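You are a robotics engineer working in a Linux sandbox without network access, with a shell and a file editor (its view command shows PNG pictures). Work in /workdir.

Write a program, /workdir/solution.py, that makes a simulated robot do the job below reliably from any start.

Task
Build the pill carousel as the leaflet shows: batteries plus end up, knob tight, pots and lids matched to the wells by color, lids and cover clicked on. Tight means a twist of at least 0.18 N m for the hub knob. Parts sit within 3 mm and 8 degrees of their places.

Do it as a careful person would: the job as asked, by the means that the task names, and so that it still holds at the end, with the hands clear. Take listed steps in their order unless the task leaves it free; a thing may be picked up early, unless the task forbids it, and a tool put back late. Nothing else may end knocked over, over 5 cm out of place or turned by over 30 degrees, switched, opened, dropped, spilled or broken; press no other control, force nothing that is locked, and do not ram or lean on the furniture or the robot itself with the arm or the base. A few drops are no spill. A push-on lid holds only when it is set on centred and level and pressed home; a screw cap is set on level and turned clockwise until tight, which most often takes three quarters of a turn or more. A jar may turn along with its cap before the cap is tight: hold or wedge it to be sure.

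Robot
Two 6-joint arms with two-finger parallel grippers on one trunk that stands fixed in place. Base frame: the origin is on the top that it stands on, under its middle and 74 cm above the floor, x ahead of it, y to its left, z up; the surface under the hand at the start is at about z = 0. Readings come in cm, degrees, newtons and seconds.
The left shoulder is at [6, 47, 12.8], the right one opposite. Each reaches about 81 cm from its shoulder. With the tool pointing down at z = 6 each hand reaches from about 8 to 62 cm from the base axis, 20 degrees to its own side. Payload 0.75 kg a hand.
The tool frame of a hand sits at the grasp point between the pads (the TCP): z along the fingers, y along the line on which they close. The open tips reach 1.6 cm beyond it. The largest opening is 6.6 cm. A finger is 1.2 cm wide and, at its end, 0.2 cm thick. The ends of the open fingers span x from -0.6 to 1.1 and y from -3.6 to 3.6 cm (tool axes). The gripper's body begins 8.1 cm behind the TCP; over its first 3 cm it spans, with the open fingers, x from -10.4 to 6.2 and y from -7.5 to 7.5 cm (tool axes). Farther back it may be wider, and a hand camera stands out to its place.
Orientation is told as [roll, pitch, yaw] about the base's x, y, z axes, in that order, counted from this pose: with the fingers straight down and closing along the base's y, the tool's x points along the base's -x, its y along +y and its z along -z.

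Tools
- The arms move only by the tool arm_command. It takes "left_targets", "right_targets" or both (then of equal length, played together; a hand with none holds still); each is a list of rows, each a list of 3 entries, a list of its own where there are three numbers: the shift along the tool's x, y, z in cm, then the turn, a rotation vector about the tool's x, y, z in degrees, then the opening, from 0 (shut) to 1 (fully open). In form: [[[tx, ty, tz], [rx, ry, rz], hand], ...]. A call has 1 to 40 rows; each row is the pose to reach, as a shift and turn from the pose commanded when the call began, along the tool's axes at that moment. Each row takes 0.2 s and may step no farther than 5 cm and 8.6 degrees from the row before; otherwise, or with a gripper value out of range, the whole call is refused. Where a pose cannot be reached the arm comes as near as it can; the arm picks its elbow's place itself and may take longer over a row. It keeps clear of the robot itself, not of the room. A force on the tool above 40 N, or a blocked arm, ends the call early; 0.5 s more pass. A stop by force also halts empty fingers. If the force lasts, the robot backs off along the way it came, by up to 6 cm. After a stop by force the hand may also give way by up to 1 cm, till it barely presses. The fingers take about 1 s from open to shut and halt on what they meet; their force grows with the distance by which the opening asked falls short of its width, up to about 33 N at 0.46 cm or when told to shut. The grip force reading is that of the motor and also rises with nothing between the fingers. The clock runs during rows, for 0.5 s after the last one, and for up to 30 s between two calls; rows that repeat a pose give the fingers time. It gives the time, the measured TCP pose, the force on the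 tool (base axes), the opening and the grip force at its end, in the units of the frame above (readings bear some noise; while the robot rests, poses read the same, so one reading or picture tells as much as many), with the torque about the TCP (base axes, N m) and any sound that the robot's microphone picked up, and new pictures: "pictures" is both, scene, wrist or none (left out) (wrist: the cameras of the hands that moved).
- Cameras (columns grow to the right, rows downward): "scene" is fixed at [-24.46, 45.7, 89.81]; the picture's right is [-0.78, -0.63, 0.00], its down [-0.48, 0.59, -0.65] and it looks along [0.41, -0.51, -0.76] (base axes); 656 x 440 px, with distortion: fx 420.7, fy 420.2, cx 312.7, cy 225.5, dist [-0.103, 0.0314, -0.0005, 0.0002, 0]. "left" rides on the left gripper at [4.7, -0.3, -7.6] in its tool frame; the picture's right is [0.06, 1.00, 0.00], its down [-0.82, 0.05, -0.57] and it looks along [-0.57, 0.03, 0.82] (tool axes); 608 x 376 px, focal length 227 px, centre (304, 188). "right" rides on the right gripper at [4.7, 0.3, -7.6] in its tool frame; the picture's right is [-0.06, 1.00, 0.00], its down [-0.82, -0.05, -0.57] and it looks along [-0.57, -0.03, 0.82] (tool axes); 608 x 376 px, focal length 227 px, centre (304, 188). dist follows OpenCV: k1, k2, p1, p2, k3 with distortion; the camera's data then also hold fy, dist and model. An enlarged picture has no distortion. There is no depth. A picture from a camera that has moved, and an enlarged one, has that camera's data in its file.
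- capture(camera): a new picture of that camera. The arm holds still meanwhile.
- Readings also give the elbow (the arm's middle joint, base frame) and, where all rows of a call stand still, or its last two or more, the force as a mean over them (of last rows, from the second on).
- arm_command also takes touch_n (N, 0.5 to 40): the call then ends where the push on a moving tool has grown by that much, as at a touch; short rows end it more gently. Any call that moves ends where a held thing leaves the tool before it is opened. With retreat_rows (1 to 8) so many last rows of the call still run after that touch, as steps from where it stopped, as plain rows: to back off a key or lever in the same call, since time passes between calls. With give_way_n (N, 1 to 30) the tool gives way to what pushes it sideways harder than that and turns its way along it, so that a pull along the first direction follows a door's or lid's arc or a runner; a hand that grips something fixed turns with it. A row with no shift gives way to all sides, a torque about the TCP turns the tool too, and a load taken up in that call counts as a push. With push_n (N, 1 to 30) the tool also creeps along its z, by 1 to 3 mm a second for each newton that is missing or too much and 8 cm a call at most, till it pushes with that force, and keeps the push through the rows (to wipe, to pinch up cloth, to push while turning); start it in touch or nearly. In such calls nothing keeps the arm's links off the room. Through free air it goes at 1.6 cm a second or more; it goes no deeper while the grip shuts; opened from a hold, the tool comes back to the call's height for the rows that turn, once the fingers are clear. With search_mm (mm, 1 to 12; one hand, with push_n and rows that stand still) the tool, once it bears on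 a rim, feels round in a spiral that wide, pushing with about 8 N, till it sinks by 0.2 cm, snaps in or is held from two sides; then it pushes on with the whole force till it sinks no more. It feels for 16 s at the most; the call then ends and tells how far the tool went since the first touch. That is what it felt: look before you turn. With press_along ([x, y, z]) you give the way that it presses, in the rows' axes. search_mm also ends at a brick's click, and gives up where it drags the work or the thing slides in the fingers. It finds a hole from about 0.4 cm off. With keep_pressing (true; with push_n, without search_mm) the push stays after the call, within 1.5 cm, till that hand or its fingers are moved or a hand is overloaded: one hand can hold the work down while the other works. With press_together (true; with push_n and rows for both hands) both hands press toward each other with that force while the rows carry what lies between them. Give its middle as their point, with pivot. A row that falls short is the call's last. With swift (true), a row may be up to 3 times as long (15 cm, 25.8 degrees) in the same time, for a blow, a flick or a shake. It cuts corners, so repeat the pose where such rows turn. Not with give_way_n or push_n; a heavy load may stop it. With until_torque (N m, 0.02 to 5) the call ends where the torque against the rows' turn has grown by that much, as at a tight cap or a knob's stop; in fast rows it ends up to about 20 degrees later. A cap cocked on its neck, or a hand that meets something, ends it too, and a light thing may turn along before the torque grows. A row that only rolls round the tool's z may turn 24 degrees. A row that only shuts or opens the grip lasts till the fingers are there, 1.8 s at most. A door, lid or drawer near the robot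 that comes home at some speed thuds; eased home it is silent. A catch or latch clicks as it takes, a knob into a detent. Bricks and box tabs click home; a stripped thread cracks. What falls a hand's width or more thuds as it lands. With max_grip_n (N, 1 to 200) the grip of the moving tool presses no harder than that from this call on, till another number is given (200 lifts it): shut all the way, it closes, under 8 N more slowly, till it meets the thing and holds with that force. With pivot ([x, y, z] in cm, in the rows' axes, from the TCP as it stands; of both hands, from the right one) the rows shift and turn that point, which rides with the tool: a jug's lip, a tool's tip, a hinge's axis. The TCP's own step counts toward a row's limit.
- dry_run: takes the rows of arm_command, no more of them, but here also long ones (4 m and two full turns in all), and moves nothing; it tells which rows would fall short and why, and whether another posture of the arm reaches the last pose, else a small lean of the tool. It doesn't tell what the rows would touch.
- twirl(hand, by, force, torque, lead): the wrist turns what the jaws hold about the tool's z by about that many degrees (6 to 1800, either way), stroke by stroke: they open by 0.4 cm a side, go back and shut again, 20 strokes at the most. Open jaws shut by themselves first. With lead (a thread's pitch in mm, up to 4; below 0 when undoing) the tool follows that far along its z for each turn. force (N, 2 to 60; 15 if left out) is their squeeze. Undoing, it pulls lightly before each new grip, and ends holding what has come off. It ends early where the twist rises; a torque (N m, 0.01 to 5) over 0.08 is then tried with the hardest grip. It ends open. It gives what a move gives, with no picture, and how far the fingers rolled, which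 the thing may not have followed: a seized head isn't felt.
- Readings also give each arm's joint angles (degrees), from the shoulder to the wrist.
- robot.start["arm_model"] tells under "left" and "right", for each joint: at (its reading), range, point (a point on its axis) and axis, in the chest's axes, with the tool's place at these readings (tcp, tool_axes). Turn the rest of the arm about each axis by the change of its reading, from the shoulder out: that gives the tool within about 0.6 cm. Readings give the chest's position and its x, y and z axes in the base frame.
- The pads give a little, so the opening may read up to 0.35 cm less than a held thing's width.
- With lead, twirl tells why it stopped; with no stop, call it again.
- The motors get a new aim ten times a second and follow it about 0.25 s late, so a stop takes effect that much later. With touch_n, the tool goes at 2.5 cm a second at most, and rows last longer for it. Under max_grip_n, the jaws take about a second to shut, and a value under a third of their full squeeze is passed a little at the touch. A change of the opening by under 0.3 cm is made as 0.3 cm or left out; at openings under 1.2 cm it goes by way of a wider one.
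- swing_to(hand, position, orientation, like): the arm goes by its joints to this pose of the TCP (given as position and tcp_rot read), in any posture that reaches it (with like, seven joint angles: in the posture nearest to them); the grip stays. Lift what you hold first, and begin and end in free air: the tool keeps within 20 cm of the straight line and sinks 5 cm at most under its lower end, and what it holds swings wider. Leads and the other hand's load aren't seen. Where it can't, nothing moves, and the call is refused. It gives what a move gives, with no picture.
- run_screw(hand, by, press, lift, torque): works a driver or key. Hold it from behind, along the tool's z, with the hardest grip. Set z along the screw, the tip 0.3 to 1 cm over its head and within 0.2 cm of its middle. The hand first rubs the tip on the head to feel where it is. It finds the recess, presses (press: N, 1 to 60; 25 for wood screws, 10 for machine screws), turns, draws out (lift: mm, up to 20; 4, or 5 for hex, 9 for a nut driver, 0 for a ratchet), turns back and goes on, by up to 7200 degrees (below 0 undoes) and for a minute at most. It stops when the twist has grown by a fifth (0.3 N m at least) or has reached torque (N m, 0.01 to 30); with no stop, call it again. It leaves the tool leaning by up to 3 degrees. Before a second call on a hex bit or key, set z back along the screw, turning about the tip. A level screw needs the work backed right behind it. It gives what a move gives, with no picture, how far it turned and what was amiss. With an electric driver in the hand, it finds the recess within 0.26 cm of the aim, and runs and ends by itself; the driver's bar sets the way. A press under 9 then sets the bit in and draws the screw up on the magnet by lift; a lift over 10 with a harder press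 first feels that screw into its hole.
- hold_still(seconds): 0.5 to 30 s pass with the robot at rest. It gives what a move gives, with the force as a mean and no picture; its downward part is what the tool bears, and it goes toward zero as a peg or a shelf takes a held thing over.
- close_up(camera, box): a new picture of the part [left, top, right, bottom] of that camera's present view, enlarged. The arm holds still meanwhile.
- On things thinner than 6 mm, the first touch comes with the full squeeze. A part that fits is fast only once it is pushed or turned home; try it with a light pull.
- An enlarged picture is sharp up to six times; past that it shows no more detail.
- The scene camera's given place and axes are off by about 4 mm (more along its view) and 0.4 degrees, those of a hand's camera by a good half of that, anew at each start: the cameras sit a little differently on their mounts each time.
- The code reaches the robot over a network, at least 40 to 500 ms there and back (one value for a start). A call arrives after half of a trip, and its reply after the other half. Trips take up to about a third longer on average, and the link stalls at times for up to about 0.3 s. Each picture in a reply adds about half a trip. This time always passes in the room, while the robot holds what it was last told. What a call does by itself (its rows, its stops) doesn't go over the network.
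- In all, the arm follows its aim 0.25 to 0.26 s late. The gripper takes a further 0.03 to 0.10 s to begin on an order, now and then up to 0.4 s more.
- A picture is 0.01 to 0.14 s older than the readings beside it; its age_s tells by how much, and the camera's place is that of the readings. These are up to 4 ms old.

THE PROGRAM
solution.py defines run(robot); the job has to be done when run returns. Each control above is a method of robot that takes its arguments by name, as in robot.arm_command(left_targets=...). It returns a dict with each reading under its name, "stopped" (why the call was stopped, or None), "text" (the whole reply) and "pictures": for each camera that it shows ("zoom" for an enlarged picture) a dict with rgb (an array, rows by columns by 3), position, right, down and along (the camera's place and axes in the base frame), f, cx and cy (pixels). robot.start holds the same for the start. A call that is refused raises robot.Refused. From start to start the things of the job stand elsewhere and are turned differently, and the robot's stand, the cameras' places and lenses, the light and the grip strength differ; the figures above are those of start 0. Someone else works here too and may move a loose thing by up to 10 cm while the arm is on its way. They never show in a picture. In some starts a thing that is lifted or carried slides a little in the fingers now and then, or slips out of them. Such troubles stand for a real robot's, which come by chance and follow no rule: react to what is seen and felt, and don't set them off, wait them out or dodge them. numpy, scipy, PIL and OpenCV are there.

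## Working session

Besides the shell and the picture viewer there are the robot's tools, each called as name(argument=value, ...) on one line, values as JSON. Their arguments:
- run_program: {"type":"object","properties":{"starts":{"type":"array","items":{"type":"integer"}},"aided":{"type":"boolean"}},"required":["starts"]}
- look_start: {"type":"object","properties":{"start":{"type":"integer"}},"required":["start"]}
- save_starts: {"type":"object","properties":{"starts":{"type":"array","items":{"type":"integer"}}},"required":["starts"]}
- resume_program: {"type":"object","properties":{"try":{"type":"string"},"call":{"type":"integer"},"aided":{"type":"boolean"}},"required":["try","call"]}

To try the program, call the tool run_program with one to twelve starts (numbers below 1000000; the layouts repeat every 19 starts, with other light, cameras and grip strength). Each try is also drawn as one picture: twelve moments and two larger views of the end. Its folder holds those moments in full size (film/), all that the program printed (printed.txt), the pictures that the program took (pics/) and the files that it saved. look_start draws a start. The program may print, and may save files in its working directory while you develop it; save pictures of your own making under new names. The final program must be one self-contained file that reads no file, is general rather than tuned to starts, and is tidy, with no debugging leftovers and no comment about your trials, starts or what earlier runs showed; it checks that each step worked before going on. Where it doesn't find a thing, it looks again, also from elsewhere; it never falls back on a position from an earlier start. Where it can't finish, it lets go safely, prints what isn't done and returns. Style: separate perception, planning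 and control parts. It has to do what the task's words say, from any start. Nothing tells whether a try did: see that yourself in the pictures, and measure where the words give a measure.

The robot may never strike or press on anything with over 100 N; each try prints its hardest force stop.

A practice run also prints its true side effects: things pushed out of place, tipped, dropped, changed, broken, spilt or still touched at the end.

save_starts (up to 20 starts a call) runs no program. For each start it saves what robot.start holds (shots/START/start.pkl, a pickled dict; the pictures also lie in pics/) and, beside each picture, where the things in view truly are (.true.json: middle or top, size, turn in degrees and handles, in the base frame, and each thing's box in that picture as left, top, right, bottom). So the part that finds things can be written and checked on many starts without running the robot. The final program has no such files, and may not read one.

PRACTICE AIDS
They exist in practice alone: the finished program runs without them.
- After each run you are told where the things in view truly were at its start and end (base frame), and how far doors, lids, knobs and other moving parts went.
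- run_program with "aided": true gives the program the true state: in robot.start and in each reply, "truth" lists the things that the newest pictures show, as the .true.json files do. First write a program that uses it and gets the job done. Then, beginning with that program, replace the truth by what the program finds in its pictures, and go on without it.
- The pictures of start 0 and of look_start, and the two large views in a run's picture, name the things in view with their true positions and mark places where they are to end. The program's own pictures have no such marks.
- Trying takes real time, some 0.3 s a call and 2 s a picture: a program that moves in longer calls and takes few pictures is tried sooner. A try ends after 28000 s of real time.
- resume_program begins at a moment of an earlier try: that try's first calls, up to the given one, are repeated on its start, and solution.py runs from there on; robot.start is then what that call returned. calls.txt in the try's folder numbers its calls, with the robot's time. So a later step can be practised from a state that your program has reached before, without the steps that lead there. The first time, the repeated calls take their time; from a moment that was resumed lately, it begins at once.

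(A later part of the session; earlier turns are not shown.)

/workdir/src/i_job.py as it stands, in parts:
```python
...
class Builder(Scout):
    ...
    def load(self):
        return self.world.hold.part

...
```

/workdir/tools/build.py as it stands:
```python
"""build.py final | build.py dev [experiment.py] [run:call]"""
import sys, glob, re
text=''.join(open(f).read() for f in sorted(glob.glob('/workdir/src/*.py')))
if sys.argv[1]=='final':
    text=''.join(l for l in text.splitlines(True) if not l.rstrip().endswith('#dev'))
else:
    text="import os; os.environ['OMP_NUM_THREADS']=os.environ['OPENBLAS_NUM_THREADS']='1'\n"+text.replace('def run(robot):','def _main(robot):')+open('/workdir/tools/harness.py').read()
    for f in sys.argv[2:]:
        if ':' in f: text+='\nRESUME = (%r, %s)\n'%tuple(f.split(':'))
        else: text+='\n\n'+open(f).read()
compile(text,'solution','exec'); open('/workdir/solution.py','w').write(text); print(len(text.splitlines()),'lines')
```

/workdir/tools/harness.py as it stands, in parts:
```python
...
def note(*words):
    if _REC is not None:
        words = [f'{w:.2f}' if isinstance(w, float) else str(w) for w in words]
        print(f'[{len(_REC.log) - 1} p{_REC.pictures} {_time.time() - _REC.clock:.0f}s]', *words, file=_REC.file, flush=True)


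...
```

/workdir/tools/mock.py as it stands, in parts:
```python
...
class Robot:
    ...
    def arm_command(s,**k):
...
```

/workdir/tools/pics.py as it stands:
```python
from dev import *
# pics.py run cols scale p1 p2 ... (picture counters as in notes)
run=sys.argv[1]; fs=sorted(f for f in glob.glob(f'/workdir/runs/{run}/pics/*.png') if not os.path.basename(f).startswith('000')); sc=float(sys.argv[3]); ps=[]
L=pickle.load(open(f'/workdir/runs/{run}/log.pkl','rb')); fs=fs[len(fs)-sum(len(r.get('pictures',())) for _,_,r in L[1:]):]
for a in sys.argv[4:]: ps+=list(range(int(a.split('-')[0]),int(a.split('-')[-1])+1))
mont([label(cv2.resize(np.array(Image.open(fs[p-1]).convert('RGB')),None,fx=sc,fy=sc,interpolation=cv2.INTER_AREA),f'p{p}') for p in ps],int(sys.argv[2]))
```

```bash
cd /workdir && for f in runs/0[12]*/notes.txt; do grep -A8 "STOPPED" $f | grep -v "nip\|stroke" | awk -v f=$f '/STOPPED/{s=$0; n=0} /slide off|travel/{ if(n++==0 && s!~/torque grew/) print f, substr(s,1,90), "=>", substr($0,1,100)}'; done | head -20; sed -n '/MOVE wheel/,+26p' runs/025_start66/notes.txt | head -48 | cut -c1-200
```

```text
runs/025_start59/notes.txt [227 p45 550s] STOPPED stopped in row 1 (left hand): the held thing left the tool; the com => [230 p45 555s]    slide off [ 0.06 -0.32  1.11] F [1.8, -3.1, -0.3]
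runs/025_start66/notes.txt [154 p41 304s] STOPPED stopped in row 6 (left hand): the held thing left the tool; the com => [157 p41 307s]    slide off [ 0.11 -0.02  0.8 ] F [-1.1, 1.0, -0.4]
[144 p39 289s] MOVE wheel left cost 0.14 lean -0.00 twist -13.78 7.85 play 0.90 0.90 stop None
[145 p39 291s]    travel left miss [-0.07  0.1  -0.25  0.   -0.08 -0.11] bias [0.   0.15 0.06 0.   0.16 0.  ]
[147 p40 293s]    observe base left sup 0.69 175 miss [-0.03  0.02  0.08] [ 0.36  0.11 -0.09] sur 1.05 now [ 34.58   9.01 -90.18] tint [240.     0.06   0.27]
[147 p40 293s]    observe bushing left sup 0.69 66 miss [ 0.06 -0.06 -0.15] [ 0.05 -0.42  0.  ] sur 0.46 now [ 0.08  0.08 15.25] tint [38.82  0.73  0.45]
[148 p40 296s]    travel left miss [ 0.19 -0.55  0.41 -0.03 -0.2   0.07] bias [0.   0.17 0.01 0.   0.15 0.  ]
[149 p41 297s]    observe wheel left sup 0.72 1287 miss [-0.02 -0.02 -0.03] [ 0.12  0.04 -0.03] sur 0.60 now [ 40.82  34.18 -79.06] tint [24.32  0.11  0.64]
[151 p41 299s]    slide off [ 0.07 -0.09 -0.01] F [3.4, -1.7, -2.2]
[151 p41 299s]    line up 0 [ 0.08 -0.09]
[152 p41 300s]    slide off [-0.13 -0.07 -0.06] F [-2.4, 0.4, -1.0]
[153 p41 301s]    gripped wheel gap 3.07 23.90 off [-0.18 -0.02 -0.04]
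[154 p41 304s] STOPPED stopped in row 6 (left hand): the held thing left the tool; the commanded pose is now the measured one
[154 p41 304s] MISHAP stopped in row 6 (left hand): the held thing left the tool; the commanded pose is now the measured one 
[157 p41 307s]    slide off [ 0.11 -0.02  0.8 ] F [-1.1, 1.0, -0.4]
[157 p41 307s] SEARCH wheel [40.57 33.51]
[158 p41 308s]    travel left miss [-0.03 -0.85 -0.39  0.08 -0.44 -0.36] bias [0.   0.07 0.09 0.   0.11 0.  ]
[161 p42 311s]    cand wheel left merit 0.75 0.75 1262 [40.73 34.14 -0.02] 23.77 [24.    0.13  0.62] True
[161 p42 311s] found wheel [ 40.73  34.14 -79.1 ] sup 0.75 [24.    0.13  0.62]
[161 p42 311s] MOVE wheel left cost 0.14 lean -0.00 twist -13.70 7.83 play 0.90 0.90 stop None
[162 p42 314s]    travel left miss [-0.07  0.06 -0.15 -0.05  0.09  0.1 ] bias [0.   0.07 0.09 0.   0.11 0.  ]
[163 p43 315s]    observe base left sup 0.67 177 miss [ 0.04 -0.02  0.04] [ 0.4   0.12 -0.14] sur 0.65 now [ 34.62   9.01 -90.2 ] tint [240.     0.04   0.29]
[163 p43 315s]    observe bushing left sup 0.70 66 miss [ 0.07 -0.05 -0.19] [ 0.08 -0.46  0.  ] sur 0.50 now [ 0.09  0.08 15.26] tint [37.24  0.7   0.49]
[164 p43 317s]    travel left miss [ 0.01 -0.38  0.28  0.   -0.44 -0.16] bias [0.   0.08 0.06 0.   0.13 0.  ]
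[165 p44 318s]    observe wheel left sup 0.73 1281 miss [ 0.01 -0.01 -0.05] [0.13 0.02 0.02] sur 0.91 now [ 40.74  34.14 -79.09] tint [24.    0.12  0.67]
[167 p44 321s]    slide off [-0.05 -0.05 -0.05] F [-1.3, -0.2, -1.3]
[167 p44 321s]    line up 0 [-0.04 -0.05]
[168 p44 322s]    slide off [ 0.03 -0.05 -0.02] F [2.9, -1.3, -1.3]
[169 p44 323s]    gripped wheel gap 3.07 24.30 off [ 0.04 -0.04 -0.02]
```

```bash
cd /workdir && for d in runs/025* runs/020_start27 runs/020_start31; do echo $d $(grep "gripped knob" $d/notes.txt | tail -1 | cut -d']' -f2-) $(grep "in hand knob" $d/notes.txt | tail -1 | cut -d']' -f2-3| cut -c1-90); done; cd tools; python pics.py 025_start59 2 1.2 43 44 45 46
```

```text
runs/025_start57 gripped knob gap 3.20 31.00 off [0.02 0.06 0. ] in hand knob sup 0.54 185 firm pos [-0.04 -0.04 2.11] moved [ 0. -0.02 0.03
runs/025_start58 gripped knob gap 3.23 32.90 off [ 0.06 -0.03 -0.07] in hand knob sup 0.48 191 firm pos [ 0. -0.01 2.05] moved [-0.01 -0.01 0.03
runs/025_start59 gripped knob gap 3.28 28.40 off [0.14 0.02 0.1 ] in hand knob sup 0.57 195 firm pos [ 0.08 -0.06 2.22] moved [-0.04 -0.07 0.01
runs/025_start60 gripped knob gap 3.20 33.50 off [-0.06 -0.02 -0. ] in hand knob sup 0.48 191 firm pos [0. 0.1 2.08] moved [-0.01 0.08 -0.01
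runs/025_start62 gripped knob gap 3.28 26.10 off [-0.01 -0.01 0.17] in hand knob sup 0.48 194 firm pos [ 0.03 -0.08 2.27] moved [ 0.06 -0.07 0.01
runs/025_start66 gripped knob gap 3.30 24.40 off [ 0.09 -0.05 -0.01] in hand knob sup 0.50 188 firm pos [ 0. -0.01 2.19] moved [-0.09 -0. 0.11
runs/025_start72 gripped knob gap 3.27 33.20 off [ 0.1 -0.08 -0.01] in hand knob sup 0.50 190 firm pos [0.03 0. 2.15] moved [-0.07 0.01 0.05
runs/025_start74 gripped knob gap 3.25 33.40 off [0.07 0.02 0.04] in hand knob sup 0.60 188 firm pos [ 0.08 -0.11 2.15] moved [ 0.01 -0.09 0.01
runs/020_start27 gripped knob gap 3.15 33.00 off [ 0.04 0.12 -0.17] in hand knob sup 0.46 184 firm pos [-0.09 -0.2 2.12] moved [-0.16 -0.18 0.17
runs/020_start31 gripped knob gap 3.28 32.50 off [-0.06 -0.09 0.03] in hand knob sup 0.61 204 firm pos [ 0.05 -0.05 1.91] moved [-0.05 -0.05 -0.22
```

View /workdir/view/a.png

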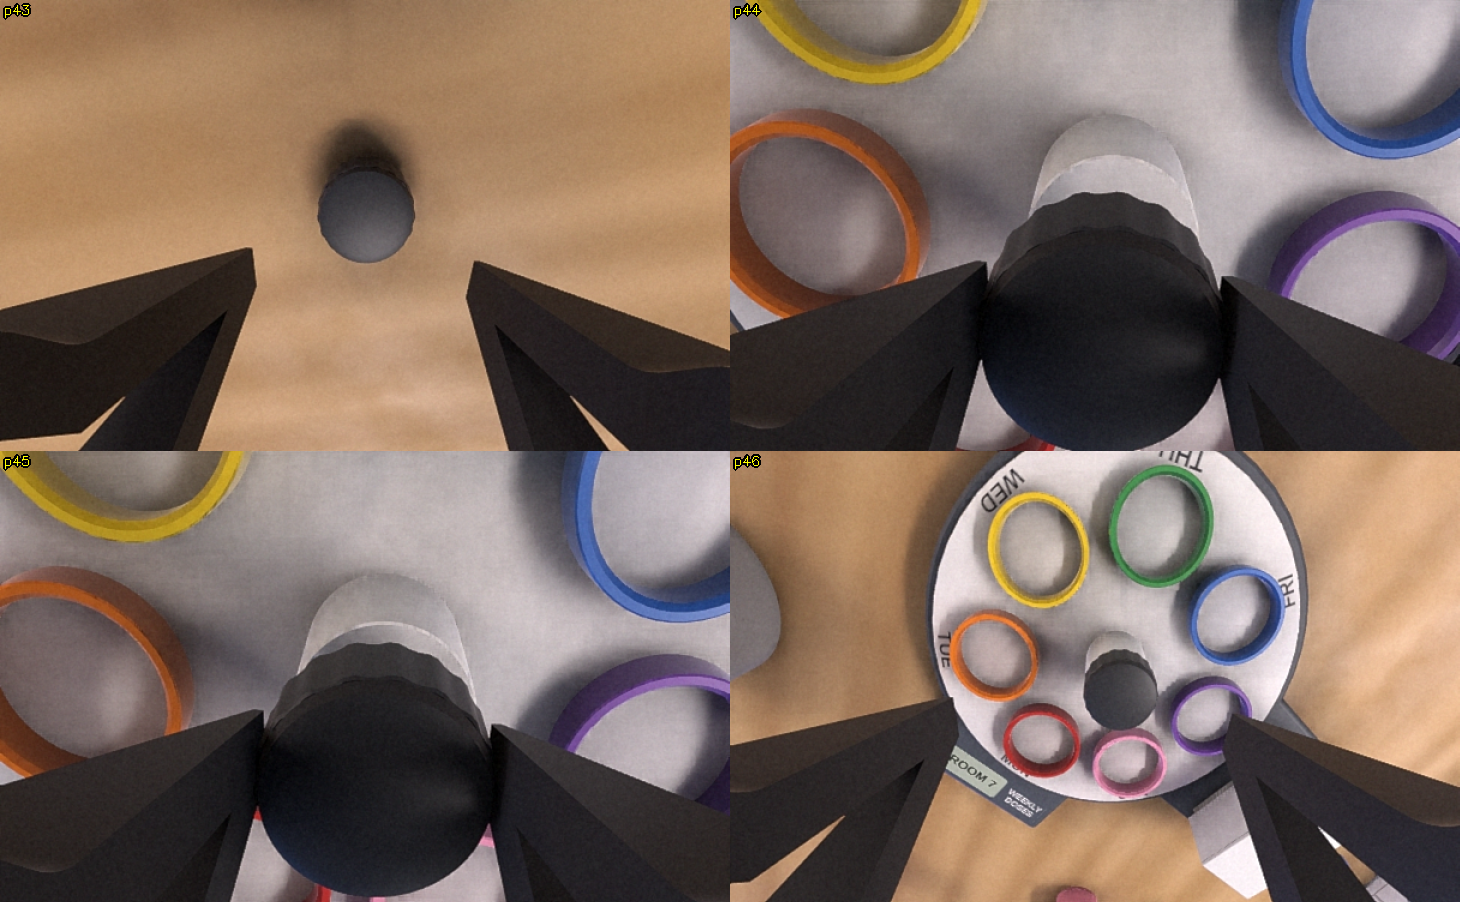

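```bash
cd /workdir && cat > exp/knob.py <<'E'
def _main(robot):
    def show(tag, r):
        c = robot.capture(camera='left')
        t = {x['name']: x['yaw'] for x in c['truth'] if x['name'] in ('hub knob', 'carousel base', 'day wheel')}
        note(tag, 'T', r['left_ft_torque'][2], 'J6', r['left_joint angles'][-1], 'gap', r['left_finger_gap'], t)
    roll = lambda a, **k: robot.arm_command(left_targets=[[[0, 0, 0], [0, 0, a], 0]], **k)
    show('stop', robot.start)
    roll(1, max_grip_n=200)
    for k in range(9):
        r = roll(1)
        if k % 3 == 2: show(k, r)
    for k in range(14):
        show(('3deg', k), roll(3))
E
python tools/build.py dev exp/knob.py
```

```text
2231 lines
```

resume_program(try="025_start59", call=209, aided=true)

```text
start 59: the program ran to its end; ended at 477 s after 42 calls; force stops 0; side effects: pc knob is still touched; picture: runs/026_start59/film.png
truly, at the start (base frame, cm): carousel base middle [25.9, 3.9, 3.5], turned -16.0 degrees; battery middle [37.3, 50.1, 2.5], turned -100.0 degrees; battery middle [8.7, 27.2, 2.5], turned 142.0 degrees; pill pot middle [12.7, -17.8, 1.7], turned 50.0 degrees; pill pot middle [12.4, -34.3, 1.7], turned 123.0 degrees; pill pot middle [31.2, -29.3, 1.7], turned -61.0 degrees; pill pot middle [23.6, -35.9, 1.7], turned 128.0 degrees; pill pot middle [31.2, -22.7, 1.7], turned -95.0 degrees; pill pot middle [21.8, -24.8, 1.7], turned -170.0 degrees; pill pot middle [30.5, -15.6, 1.7], turned 26.0 degrees; brass bushing middle [57.1, 39.8, 1.9], turned -12.0 degrees; day wheel middle [40.9, 33.2, 1.8], turned -74.0 degrees; pill pot lid middle [36.9, -41.3, 0.6], turned 180.0 degrees; pill pot lid middle [45.9, -19.0, 0.6], turned -108.0 degrees; pill pot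 lid middle [38.5, -15.0, 0.6], turned -96.0 degrees; pill pot lid middle [41.3, -30.5, 0.6], turned 156.0 degrees
truly, at the end (base frame, cm): carousel base middle [25.8, 4.1, 3.5], turned -16.0 degrees; pill pot middle [12.7, -17.8, 1.7], turned 50.0 degrees; pill pot middle [12.4, -34.3, 1.7], turned 123.0 degrees; pill pot middle [31.2, -29.3, 1.7], turned -61.0 degrees; pill pot middle [23.6, -35.9, 1.7], turned 128.0 degrees; pill pot middle [31.2, -22.7, 1.7], turned -95.0 degrees; pill pot middle [21.8, -24.8, 1.7], turned -170.0 degrees; pill pot middle [30.5, -15.6, 1.7], turned 26.0 degrees; day wheel middle [23.1, 6.5, 4.2], turned -16.0 degrees; pill pot lid middle [36.9, -41.3, 0.6], turned 180.0 degrees; pill pot lid middle [45.9, -19.0, 0.6], turned -108.0 degrees; pill pot lid middle [38.5, -15.0, 0.6], turned -96.0 degrees; pill pot lid middle [41.3, -30.5, 0.6], turned 156.0 degrees; pill pot lid middle [48.4, -3.0, 0.6], turned -23.0 degrees; pill pot lid middle [57.3, -31.9, 0.6], turned -154.0 degrees; pill pot lid middle [39.0, -23.4, 0.6], turned -7.0 degrees
```

```bash
cd /workdir; d=$(ls -d runs/*_start59 | tail -1); echo $d; cut -c1-250 $d/notes.txt
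```

```text
runs/026_start59
[1 p1 1s] stop T -0.24 J6 -26.10 gap 3.24 {'carousel base': -16.0, 'day wheel': -16.0}
[6 p2 7s] 2 T 0.25 J6 -28.70 gap 3.20 {'carousel base': -16.0, 'day wheel': -16.0}
[10 p3 11s] 5 T 0.25 J6 -31.60 gap 3.16 {'carousel base': -16.0, 'day wheel': -16.0}
[14 p4 16s] 8 T 0.26 J6 -34.60 gap 3.16 {'carousel base': -16.0, 'day wheel': -16.0}
[16 p5 18s] ('3deg', 0) T 0.40 J6 -37.60 gap 3.16 {'carousel base': -16.0, 'day wheel': -16.0}
[18 p6 20s] ('3deg', 1) T 0.38 J6 -40.60 gap 3.16 {'carousel base': -16.0, 'day wheel': -16.0}
[20 p7 22s] ('3deg', 2) T 0.46 J6 -43.40 gap 3.16 {'carousel base': -16.0, 'day wheel': -16.0}
[22 p8 24s] ('3deg', 3) T 0.43 J6 -46.20 gap 3.16 {'carousel base': -16.0, 'day wheel': -16.0}
[24 p9 26s] ('3deg', 4) T 0.52 J6 -49.50 gap 3.16 {'carousel base': -16.0, 'day wheel': -16.0}
[26 p10 28s] ('3deg', 5) T 0.54 J6 -51.90 gap 3.16 {'carousel base': -16.0, 'day wheel': -16.0}
[28 p11 30s] ('3deg', 6) T 0.56 J6 -55.10 gap 3.16 {'carousel base': -16.0, 'day wheel': -16.0}
[30 p12 33s] ('3deg', 7) T 0.69 J6 -58.10 gap 3.16 {'carousel base': -16.0, 'day wheel': -16.0}
[32 p13 36s] ('3deg', 8) T 0.65 J6 -61.10 gap 3.16 {'carousel base': -16.0, 'day wheel': -16.0}
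[34 p14 39s] ('3deg', 9) T 0.72 J6 -63.90 gap 3.20 {'carousel base': -16.0, 'day wheel': -16.0}
[36 p15 41s] ('3deg', 10) T 0.72 J6 -66.70 gap 3.20 {'carousel base': -16.0, 'day wheel': -16.0}
[38 p16 44s] ('3deg', 11) T 0.70 J6 -69.80 gap 3.24 {'carousel base': -16.0, 'day wheel': -16.0}
[40 p17 47s] ('3deg', 12) T 0.65 J6 -73.00 gap 3.24 {'carousel base': -16.0, 'day wheel': -16.0}
[42 p18 49s] ('3deg', 13) T 0.34 J6 -76.40 gap 3.20 {'carousel base': -16.0, 'day wheel': -16.0}
[42 p18 49s] END cpu 1.24
```

```bash
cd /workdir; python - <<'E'
import pickle,re
log=pickle.load(open('runs/026_start59/log.pkl','rb')); print([h for n,a,r in log for h in re.findall(r'heard:.*',r.get('text','') or '')])
for run,rng in (('025_start57',range(52,58)),('025_start60',range(88,94)),('025_start66',range(152,157))):
  log=pickle.load(open(f'runs/{run}/log.pkl','rb')); print(run)
  for i in rng:
    n,a,r=log[i]; print(' ',i,n,len(a.get('left_targets',[])),r.get('left_position'),r.get('left_tcp_rot'),r.get('left_contact_force'),r.get('left_finger_gap'),r.get('left_finger_force'))
E
sed -n '/MOVE battery/,/SEARCH battery/p' runs/025_start57/notes.txt | head -14 | cut -c1-200; sed -n '/MOVE cover/,/found cover/p' runs/025_start60/notes.txt | head -24 | cut -c1-200
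```

```text
[]
025_start57
  52 close_up 0 None None None None None
  53 dry_run 1 None None None None None
  54 arm_command 8 [7.57, 31.43, 7.34] [2.6, -30.2, 134.2] [-0.9, 0.1, -2.2] 3.8 0.1
  55 arm_command 7 [7.6, 31.32, 4.91] [2.6, -29.8, 134.4] [-0.6, -1.2, -1.8] 3.8 0.0
  56 arm_command 1 [7.59, 31.32, 4.91] [2.6, -29.8, 134.5] [0.8, 0.3, -0.9] 0.0 24.2
  57 arm_command 1 [7.6, 31.32, 4.91] [2.6, -29.8, 134.5] [1.0, -0.4, -1.1] 2.99 0.1
025_start60
  88 close_up 0 None None None None None
  89 dry_run 1 None None None None None
  90 arm_command 8 [34.46, 57.21, 6.77] [4.7, -30.0, 87.2] [5.2, 0.7, -0.6] 6.53 0.0
  91 arm_command 8 [34.47, 57.15, 4.27] [4.5, -30.1, 87.0] [2.2, 0.3, -0.8] 6.53 0.0
  92 arm_command 1 [34.47, 57.15, 4.27] [4.5, -30.1, 87.0] [2.0, 0.3, -0.1] 0.0 26.3
  93 arm_command 1 [34.47, 57.15, 4.28] [4.5, -30.1, 87.0] [0.6, 0.3, -0.5] 3.0 0.1
025_start66
  152 arm_command 7 [40.27, 34.22, 3.32] [-0.6, 1.1, -29.7] [-2.4, 0.4, -1.0] 4.98 0.0
  153 arm_command 1 [40.22, 34.27, 3.34] [-0.6, 1.4, -29.7] [-0.7, 0.0, -0.5] 3.07 23.9
  154 arm_command 20 [40.08, 33.67, 13.36] [-0.6, 1.3, -30.3] [-2.5, 1.1, -1.5] 0.0 17.2
  155 arm_command 1 [40.08, 33.67, 13.36] [-0.7, 1.3, -30.3] [-2.9, -0.8, -1.7] 0.0 17.5
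  156 arm_command 1 [40.18, 33.67, 13.37] [-0.6, 1.0, -30.3] [3.2, -2.0, 1.4] 3.0 0.0
[48 p22 145s] MOVE battery left cost 4.50 lean 28.00 twist -142.83 -1.56 play 0.60 0.90 stop None
[49 p22 149s]    travel right miss [ 0.17 -0.21 -0.11 -0.03  0.09  0.02] bias [ 0.    0.11 -0.02  0.    0.07  0.  ]
[51 p22 154s]    travel left miss [-0.12  0.18  0.13 -0.2  -0.23 -0.15] bias [ 0.   -0.04  0.03  0.    0.1   0.  ]
[52 p23 155s]    observe battery left sup 0.76 157 miss [ 0.14 -0.33 -0.05] [-0.51 -0.23  0.  ] sur 0.67 now [ 7.89 31.85 -0.12] tint [240.     0.14   0.29]
[54 p23 158s]    slide off [ 0.03  0.01 -0.15] F [-0.9, 0.1, -2.2]
[54 p23 158s]    line up 0 [ 0.05 -0.06]
[55 p23 159s]    slide off [ 0.03 -0.07 -0.06] F [-0.6, -1.2, -1.8]
[56 p23 159s]    gripped battery gap 0.00 24.20 off [ 0.02 -0.07 -0.06]
[56 p23 159s] MISHAP the fingers missed the battery 
[58 p23 162s]    slide off [ 0.09 -0.02 -0.03] F [1.2, 0.0, -0.3]
[58 p23 162s] SEARCH battery [ 7.89 31.85]
[61 p24 168s] MOVE battery left cost 2.64 lean 20.00 twist -80.17 -1.56 play 0.90 0.90 stop None
[62 p24 170s]    travel left miss [ 0.13  0.17 -0.15 -0.22  0.18  0.2 ] bias [ 0.   -0.01  0.04  0.    0.12  0.  ]
[63 p25 171s]    observe battery left sup 0.76 153 miss [0.19 0.06 0.09] [ 0.08 -0.02  0.  ] sur 0.54 now [16.54 31.84 -0.  ] tint [233.08   0.15   0.34]
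[82 p28 189s] MOVE cover left cost 4.66 lean 28.00 twist 73.96 57.90 play 0.90 0.90 stop None
[83 p28 191s]    travel right miss [ 0.   -0.13  0.26  0.18 -0.12 -0.2 ] bias [ 0.    0.09 -0.01  0.    0.08  0.  ]
[84 p28 193s]    travel left miss [-0.14 -0.01 -0.21  0.22  0.4   0.  ] bias [0.   0.06 0.03 0.   0.05 0.  ]
[86 p29 195s]    observe base left sup 0.76 207 miss [ 0.02 -0.   -0.07] [-0.41 -0.18 -0.13] sur 0.78 now [ 37.83   8.28 -91.58] tint [216.92   0.15   0.35]
[86 p29 195s]    observe battery left sup 0.76 107 miss [-0.   -0.05 -0.08] [ 0.11  0.06 -0.  ] sur 0.78 now [13.75 -1.9  89.84] tint [205.71   0.05   1.  ]
[86 p29 196s]    observe battery left sup 0.78 100 miss [ 0.09  0.06 -0.12] [ 0.18 -0.74  0.  ] sur 0.97 now [13.71  1.91 29.78] tint [215.79   0.15   0.76]
[87 p29 199s]    travel left miss [ 0.23  0.16  0.04  0.15 -0.04 -0.02] bias [ 0.    0.05 -0.01  0.    0.13  0.  ]
[88 p30 200s]    observe cover left sup 0.94 127 miss [ 0.   -0.23 -0.15] [-0.28 -0.1  -0.26] sur 1.09 now [35.32 56.94  2.12] tint [210.     0.06   0.56]
[90 p30 202s]    slide off [ 0.08  0.07 -0.02] F [5.2, 0.7, -0.6]
[90 p30 202s]    line up 0 [0.09 0.07]
[91 p30 203s]    slide off [ 0.05 -0.02 -0.04] F [2.2, 0.3, -0.8]
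[92 p30 204s]    gripped cover gap 0.00 26.30 off [ 0.05 -0.02 -0.04]
[92 p30 204s] MISHAP the fingers missed the cover 
[94 p30 207s]    slide off [-0.05 -0.07  0.04] F [-0.6, -0.2, -0.8]
[94 p30 207s] SEARCH cover [35.32 56.94]
[95 p30 209s]    travel left miss [ 0.12  0.08  0.04  0.09 -0.02 -0.03] bias [ 0.    0.09 -0.    0.    0.12  0.  ]
[97 p31 212s]    cand cover left merit 0.79 0.79 178 [35.84 48.46 -0.08] 1.70 [218.18   0.06   0.75] True
[97 p31 212s]    cand cover left merit 0.79 0.79 178 [35.84 48.46 -0.08] -178.30 [218.18   0.06   0.75] True
[97 p31 212s] found cover [  35.83   48.48 -178.29] sup 0.79 [218.18   0.06   0.75]
[97 p31 212s] MOVE cover left cost 4.75 lean 28.00 twist 89.72 57.72 play 0.90 0.90 stop None
[98 p31 216s]    travel left miss [-0.09 -0.15 -0.85  0.13  0.75 -0.07] bias [0.   0.1  0.01 0.   0.12 0.  ]
[99 p32 216s]    observe base left sup 0.77 195 miss [ 0.02 -0.01 -0.04] [-0.33 -0.2   0.05] sur 0.56 now [ 37.89   8.31 -91.61] tint [216.92   0.14   0.36]
[99 p32 216s]    observe battery left sup 0.78 88 miss [ 0.01 -0.03 -0.06] [ 0.07 -0.01  0.  ] sur 0.56 now [13.77 -1.9  89.84] tint [180.     0.02   1.  ]
[99 p32 217s]    observe battery left sup 0.78 100 miss [ 0.11  0.04 -0.1 ] [ 0.27 -0.86 -0.  ] sur 0.75 now [13.7   1.9  29.78] tint [226.92   0.26   0.6 ]
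```

```bash
cd /workdir && sed -n '/^\[4[4-9] /,/^\[8[0-9] /p' runs/025_start72/notes.txt | grep -v "cand\|audit\|travel\|found" | head -60 | cut -c1-190; sed -n '/MOVE knob/,/found knob/p' runs/025_start72/notes.txt | head -22 | cut -c1-190;  grep "MOVE bushing" runs/025_start58/notes.txt; sed -n '/^\[14[0-8] /p' runs/025_start58/notes.txt | cut -c1-200
```

```text
[44 p20 66s]    observe base left sup 0.73 307 miss [0.01 0.03 0.07] [ 0.05  1.2  -0.34] sur 0.70 now [ 30.98  13.31 -93.29] tint [228.75   0.1    0.31]
[44 p20 66s]    observe base left sup 0.59 261 miss [-1.33 -1.34 -0.6 ] [ 1.06 -0.21  0.43] sur 2.84 now [ 30.55  12.99 -88.98] tint [233.33   0.11   0.32]
[44 p20 67s]    observe base right sup 0.65 310 miss [-1.01 -1.25 -0.48] [-2.14  0.29  0.16] sur 1.15 now [ 30.41  13.02 -89.16] tint [240.     0.09   0.3 ]
[44 p20 67s]    observe base scene sup 0.45 249 miss [-0.82 -2.11 -1.25] [-1.04  0.11 -0.33] sur 2.32 now [ 30.17  12.79 -89.36] tint [232.     0.09   0.32]
[44 p20 67s]    observe base scene sup 0.49 257 miss [ 0.18 -0.22 -0.32] [ 0.22 -0.24  0.3 ] sur 0.50 now [ 30.19  12.78 -89.31] tint [232.     0.09   0.33]
[44 p20 70s]    observe wheel left sup 0.74 670 miss [ 0.22 -0.1   0.13] [-0.53  0.28 -0.03] sur 2.41 now [ 36.06  40.41 -68.44] tint [12.86  0.04  0.74]
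[44 p20 71s]    observe wheel left sup 0.73 959 miss [ 0.07 -0.04 -0.11] [-0.4   0.09 -0.04] sur 1.41 now [ 36.09  40.45 -68.46] tint [11.25  0.06  0.55]
[44 p20 71s]    observe wheel left sup 0.76 596 miss [ 0.05  0.01 -0.2 ] [0.03 0.1  0.09] sur 1.70 now [ 36.1   40.44 -68.45] tint [3.53 0.07 0.51]
[44 p20 71s]    observe wheel left sup 0.77 457 miss [ 0.14  0.05 -0.03] [ 0.05 -0.63 -0.04] sur 1.28 now [ 36.13  40.44 -68.46] tint [348.75   0.08   0.4 ]
[44 p20 72s]    observe wheel left sup 0.76 851 miss [-0.    0.   -0.06] [-0.04 -0.1  -0.01] sur 0.83 now [ 36.13  40.44 -68.47] tint [3.33 0.06 0.57]
[44 p20 72s]    observe wheel scene sup 0.76 376 miss [-0.01  0.11 -0.12] [-0.18 -0.42  0.04] sur 1.10 now [ 36.14  40.48 -68.39] tint [12.    0.08  0.65]
[44 p20 73s]    observe wheel scene sup 0.55 379 miss [-0.04  0.01  0.05] [-0.08 -0.18  0.19] sur 0.30 now [ 36.14  40.49 -68.38] tint [7.83 0.07 0.63]
[44 p20 136s] LOST []
[44 p20 136s] CHECKPOINT 44 battery
[44 p20 137s] MOVE battery left cost 3.91 lean -10.00 twist 3.38 -99.68 play 0.90 0.90 stop None
[47 p21 152s]    observe battery left sup 0.67 113 miss [-0.13  0.16 -0.01] [ 3.26 -0.37 -0.  ] sur 2.84 now [16.41 56.46 -1.01] tint [300.     0.03   0.33]
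[49 p21 154s]    slide off [0.   0.02 0.04] F [-0.2, -2.0, -0.7]
[49 p21 154s]    line up 0 [-0.01 -0.  ]
[50 p21 155s]    slide off [0.01 0.03 0.01] F [-0.5, -2.4, -0.6]
[51 p21 156s]    gripped battery gap 2.46 32.90 off [0.05 0.04 0.  ]
[54 p22 166s]      verify firm 0.64 free 0.64
[54 p22 166s]    in hand battery sup 0.64 265 firm pos [-0.11 -0.18  4.72] moved [ 0.17 -0.19  0.14] [0.76 0.41 0.15] tint [264.     0.06   0.16]
[54 p22 166s]    observe base left sup 0.76 191 miss [-0.29  0.5   0.38] [ 0.69 -0.01  0.16] sur 2.70 now [ 30.58  13.06 -89.57] tint None
[55 p22 168s]    slide off [ 0.01  0.02 -0.  ] F [3.1, -7.5, 0.0]
[56 p23 168s]      verify firm 0.77 free 0.77
[56 p23 168s]    in hand battery sup 0.77 305 firm pos [-0.03 -0.04  4.73] moved [ 0.18 -0.18  0.14] [0.69 0.46 0.08] tint [300.     0.05   0.17]
[56 p23 169s]    observe base left sup 0.77 183 miss [-0.02  0.02  0.18] [0.28 0.12 0.03] sur 1.27 now [ 30.57  13.05 -89.6 ] tint None
[56 p23 169s]    line up 0 [ 0.02 -0.  ]
[57 p23 171s]    dip moved [ 0.08  0.2  -0.21 -0.06  0.15  0.08]
[57 p23 171s]    ENTRY battery 0.55 -0.62 [28.72 -0.64  3.77] F [1.8, -4.2, -1.6] stretch 54.56 
[58 p23 174s]    slide off [ 0.02 -0.1   0.08] F [3.7, -8.9, 1.3]
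[58 p23 174s]    HOME battery [ 0.03 -0.1  -0.12]
[61 p23 178s]    slide off [ 0.03 -0.09  0.23] F [2.2, -6.8, 1.5]
[62 p24 179s]    observe base left sup 0.78 291 miss [-0.03  0.04  0.19] [0.61 0.27 0.14] sur 0.94 now [ 30.56  13.04 -89.53] tint [222.     0.13   0.3 ]
[62 p24 179s]      verify firm 0.62 free 0.73
[62 p24 179s]    seated battery sup 0.73 133 False [-0.09  0.03  0.49] 2.24
[62 p24 179s]    FITTED battery [ 0.07 -0.06  0.49] -121.34
[64 p25 182s]    observe base left sup 0.77 566 miss [ 0.02 -0.11  0.17] [0.46 0.25 0.09] sur 1.65 now [ 30.66  12.92 -89.49] tint None
[64 p25 182s]      verify firm 0.65 free 0.77
[64 p25 182s]    seated battery sup 0.77 153 False [-0.1  -0.09  0.66] 3.11
[64 p25 182s]    FITTED battery [ 0.2  -0.07  0.66] -121.29
[66 p26 186s]    observe base left sup 0.69 321 miss [-0.11  0.09  0.13] [0.28 0.14 0.16] sur 1.32 now [ 30.66  12.98 -89.42] tint None
[66 p26 186s]      verify firm 0.63 free 0.76
[66 p26 186s]    seated battery sup 0.76 141 False [-0.05  0.08  0.71] 2.38
[66 p26 186s]    FITTED battery [ 0.03 -0.02  0.71] -121.30
[66 p26 186s] MISHAP the battery does not sit in its place 
[67 p26 188s]    slide off [-0.08  0.04  0.02] F [-1.0, 2.2, -1.6]
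[67 p26 188s] MOVE battery right cost 0.09 lean -0.00 twist -4.23 -3.06 play 0.90 0.90 stop None
[71 p27 196s]    observe battery right sup 0.58 92 miss [-0.09 -0.19 -0.52] [-0.26 -0.52 -0.06] sur 1.62 now [ 28.68  -1.04 149.04] tint [300.     0.05   0.43]
[73 p27 198s]    slide off [ 0.04 -0.18 -0.21] F [-1.1, -3.1, -2.9]
[73 p27 198s]    line up 0 [ 0.04 -0.17]
[74 p27 200s]    slide off [ 0.08 -0.16 -0.24] F [0.3, -1.0, -1.8]
[75 p27 201s]    gripped battery gap 2.46 33.10 off [-0.01 -0.06 -0.19]
[77 p28 204s]      verify firm 0.72 free 0.72
[77 p28 204s]    in hand battery sup 0.72 245 firm pos [0.04 0.02 5.22] moved [-0.05 -0.16  0.71] [ 2.06  0.51 -0.12] tint [346.67   0.09   0.4 ]
[77 p28 204s] MISHAP the battery has slid in the fingers 
[79 p28 207s]    slide off [-0.01  0.04 -0.08] F [2.5, 6.4, -0.3]
[79 p28 207s] MOVE battery right cost 0.05 lean -0.41 twist False -2.81 play 0.00 0.90 stop None
[186 p49 408s] MOVE knob left cost 5.10 lean -0.00 twist -3.89 -5.32 play 0.90 0.90 stop None
[187 p49 411s]    travel left miss [ 0.31 -0.05  0.02  0.06  0.    0.32] bias [0.   0.04 0.06 0.   0.13 0.  ]
[188 p50 412s]    observe knob left sup 0.64 94 miss [-0.04 -0.01 -0.08] [-0.04  0.38  0.  ] sur 0.40 now [19.27 40.47 -0.02] tint [252.     0.06   0.17]
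[190 p50 414s]    slide off [-0.03 -0.05  0.  ] F [-0.9, 0.2, -1.8]
[190 p50 414s]    line up 0 [-0.04 -0.05]
[191 p50 415s] MISHAP the left arm fell short 
[192 p50 417s]    slide off [0.02 0.   0.02] F [3.0, -2.4, -0.2]
[192 p50 419s] MOVE knob left cost 7.06 lean -0.00 twist 11.20 -5.32 play 0.90 0.90 stop None
[193 p50 421s]    travel left miss [-0.14  0.03  0.01 -0.09 -0.06 -0.07] bias [0.   0.03 0.06 0.   0.13 0.  ]
[195 p51 422s]    observe knob left sup 0.06 96 miss [-1.23  1.01  0.  ] [-0.05 -0.04  0.  ] sur inf now [19.27 40.47 -0.02] tint [29.75  0.43  0.55]
[195 p51 422s] MISHAP the knob is not where it was 
[196 p51 424s]    slide off [ 0.12 -0.04  0.05] F [-1.9, 2.0, 0.6]
[196 p51 424s] SEARCH knob [19.27 40.47]
[197 p51 426s]    travel left miss [-0.03 -0.05 -0.01  0.06 -0.07 -0.1 ] bias [0.   0.03 0.06 0.   0.13 0.  ]
[199 p52 428s]    cand knob left merit 0.75 0.75 66 [17.85 32.87 -0.2 ] -0.00 [248.57   0.09   0.16] True
[199 p52 428s] found knob [17.84 32.93 -0.02] sup 0.75 [248.57   0.09   0.16]
[199 p52 429s] MOVE knob left cost 0.46 lean -0.00 twist -25.11 -5.32 play 0.90 0.90 stop None
[200 p52 432s]    travel left miss [-0.17  0.17 -0.09  0.01 -0.1  -0.3 ] bias [0.   0.02 0.06 0.   0.12 0.  ]
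[201 p53 433s]    observe knob left sup 0.72 94 miss [-0.01 -0.01 -0.15] [ 0.23 -0.22  0.  ] sur 0.74 now [17.82 32.96 -0.04] tint [240.     0.1    0.16]
[203 p53 435s]    slide off [ 0.02  0.05 -0.02] F [0.2, 0.3, -1.7]
[203 p53 435s]    line up 0 [0.02 0.05]
[204 p53 436s]    slide off [ 0.08 -0.04 -0.01] F [-0.4, -0.2, 0.3]
[132 p36 267s] MOVE bushing left cost 3.74 lean -10.00 twist 5.39 -3.01 play 0.90 0.90 stop None
[144 p39 287s] MOVE bushing left cost 0.02 lean -8.89 twist False -3.08 play 0.00 0.90 stop None
[150 p41 298s] MOVE bushing left cost 0.02 lean -8.90 twist False -2.98 play 0.00 0.90 stop None
[156 p43 309s] MOVE bushing left cost 0.00 lean -8.89 twist False 0.01 play 0.00 0.90 stop [25.5 36. ]
[162 p44 321s] MOVE bushing left cost 0.02 lean -0.00 twist 0.27 -2.80 play 0.90 0.90 stop None
[140 p38 280s]      verify firm 0.65 free 0.65
[140 p38 280s]    in hand bushing sup 0.65 202 firm pos [-0.18 -0.01  3.86] moved [-0.07 -0.02  0.24] [-0.06  0.89 -0.  ] tint [42.5   0.86  0.11]
[140 p38 280s]    observe base left sup 0.36 29 miss [0.12 0.07 0.07] [ 0.02 -0.04 -0.  ] sur inf now [32.31 11.53  3.51] tint None
[140 p38 280s]    observe cover left sup 0.00 0 miss [0. 0. 0.] [0. 0. 0.] sur inf now [ 13.66  -0.02 180.07] tint None
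[141 p38 283s]    travel left miss [ 0.17 -0.03  0.09  0.04 -0.34  0.02] bias [ 0.    0.17 -0.04  0.   -0.02  0.  ]
[142 p39 284s]    observe base left sup 0.73 176 miss [0.09 0.13 0.14] [ 0.2   0.46 -8.  ] sur 1.05 now [32.41 11.65  3.56] tint [60.    0.01  0.31]
[142 p39 284s] MISHAP the base was not where it had been heard: snap
[144 p39 287s]    slide off [ 0.03  0.04 -0.04] F [4.1, -5.4, 2.2]
[144 p39 287s] MOVE bushing left cost 0.02 lean -8.89 twist False -3.08 play 0.00 0.90 stop None
[145 p39 290s]    travel left miss [ 0.13 -0.1   0.22 -0.22 -0.05  0.07] bias [ 0.    0.16 -0.02  0.   -0.09  0.  ]
[146 p40 291s]      verify firm 0.65 free 0.65
[146 p40 291s]    in hand bushing sup 0.65 205 firm pos [-0.18 -0.02  3.86] moved [-0.07 -0.02  0.25] [-0.04  0.88 -0.04] tint [38.4   0.85  0.12]
[146 p40 291s]    observe base left sup 0.28 35 miss [ 0.05 -0.05 -0.02] [ 0.05  0.07 -0.  ] sur inf now [32.41 11.65  3.56] tint None
[146 p40 291s]    observe cover left sup 0.00 0 miss [0. 0. 0.] [0. 0. 0.] sur inf now [ 13.66  -0.02 180.07] tint None
[147 p40 294s]    travel left miss [ 0.12 -0.05  0.12  0.15 -0.04  0.16] bias [ 0.    0.14  0.02  0.   -0.1   0.  ]
[148 p41 295s]    observe base left sup 0.72 178 miss [0.01 0.03 0.15] [0.29 0.67 0.46] sur 1.12 now [32.44 11.66  3.75] tint [180.     0.03   0.28]
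[148 p41 295s] MISHAP the base was not where it had been heard: snap
```

```bash
cd /workdir/tools && python pics.py 025_start72 2 1.25 24 25 26 27; python - <<'E'
import pickle
log=pickle.load(open('/workdir/runs/025_start72/log.pkl','rb'))
print(log[189][2]['text'][:200]); print([l for l in log[191][2]['text'].split('\n') if 'reach' in l])
E
grep -h "seated battery" -B1 ../runs/025*/notes.txt ../runs/020*/notes.txt | grep -v "^--" | cut -d']' -f2- | paste - - | cut -c1-130
```

```text
every row is in reach
["left hand out of reach, approached as far as the arm can: row 3 (row 3: the arm would meet the robot's body; short by 0.6 cm and 0.0 degrees)"]
      verify firm 0.70 free 0.70	    seated battery sup 0.70 190 True [-0.04  0.05 -0.16] 0.42
      verify firm 0.85 free 0.86	    seated battery sup 0.85 138 True [-0.    0.02 -0.13] 0.07
      verify firm 0.78 free 0.79	    seated battery sup 0.78 158 True [ 0.02  0.07 -0.18] 0.34
      verify firm 0.70 free 0.70	    seated battery sup 0.70 135 True [-0.01  0.   -0.01] 0.14
      verify firm 0.70 free 0.70	    seated battery sup 0.70 151 True [ 0.04  0.09 -0.12] 0.18
      verify firm 0.69 free 0.70	    seated battery sup 0.69 125 True [ 0.    0.04 -0.05] 0.24
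      verify firm 0.66 free 0.66	    seated battery sup 0.66 184 True [ 0.03  0.03 -0.08] 0.20
      verify firm 0.75 free 0.75	    seated battery sup 0.75 180 True [-0.03 -0.03 -0.09] 0.54
      verify firm 0.76 free 0.76	    seated battery sup 0.76 174 True [-0.01 -0.   -0.15] 0.51
      verify firm 0.81 free 0.80	    seated battery sup 0.81 126 True [ 0.03  0.   -0.08] 0.20
      verify firm 0.67 free 0.68	    seated battery sup 0.67 156 True [ 0.    0.04 -0.09] 0.31
      verify firm 0.76 free 0.76	    seated battery sup 0.76 136 True [-0.13 -0.04 -0.13] 0.14
      verify firm 0.62 free 0.73	    seated battery sup 0.73 133 False [-0.09  0.03  0.49] 2.24
      verify firm 0.65 free 0.77	    seated battery sup 0.77 153 False [-0.1  -0.09  0.66] 3.11
      verify firm 0.63 free 0.76	    seated battery sup 0.76 141 False [-0.05  0.08  0.71] 2.38
      verify firm 0.74 free 0.74	    seated battery sup 0.74 146 True [ 0.03  0.11 -0.19] 0.24
      verify firm 0.67 free 0.73	    seated battery sup 0.67 123 True [-0.01 -0.06  0.06] 0.76
      verify firm 0.69 free 0.68	    seated battery sup 0.69 159 True [-0.01  0.01 -0.03] 0.26
      verify firm 0.81 free 0.81	    seated battery sup 0.81 138 True [-0.02  0.05 -0.13] 0.12
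      verify firm 0.70 free 0.70	    seated battery sup 0.70 174 True [-0.04  0.03 -0.13] 0.40
      verify firm 0.78 free 0.78	    seated battery sup 0.78 138 True [-0.09  0.03 -0.11] 0.17
      verify firm 0.79 free 0.79	    seated battery sup 0.79 159 True [ 0.01  0.04 -0.16] 0.30
      verify firm 0.71 free 0.70	    seated battery sup 0.71 135 True [ 0.    0.06 -0.  ] 0.33
      verify firm 0.84 free 0.84	    seated battery sup 0.84 165 True [-0.03 -0.08 -0.13] 0.29
      verify firm 0.81 free 0.81	    seated battery sup 0.81 138 True [-0.03 -0.06 -0.11] 0.09
      verify firm 0.75 free 0.75	    seated battery sup 0.75 158 True [-0.02  0.15 -0.01] 0.49
      verify firm 0.79 free 0.79	    seated battery sup 0.79 173 True [ 0.03  0.17 -0.09] 0.11
```

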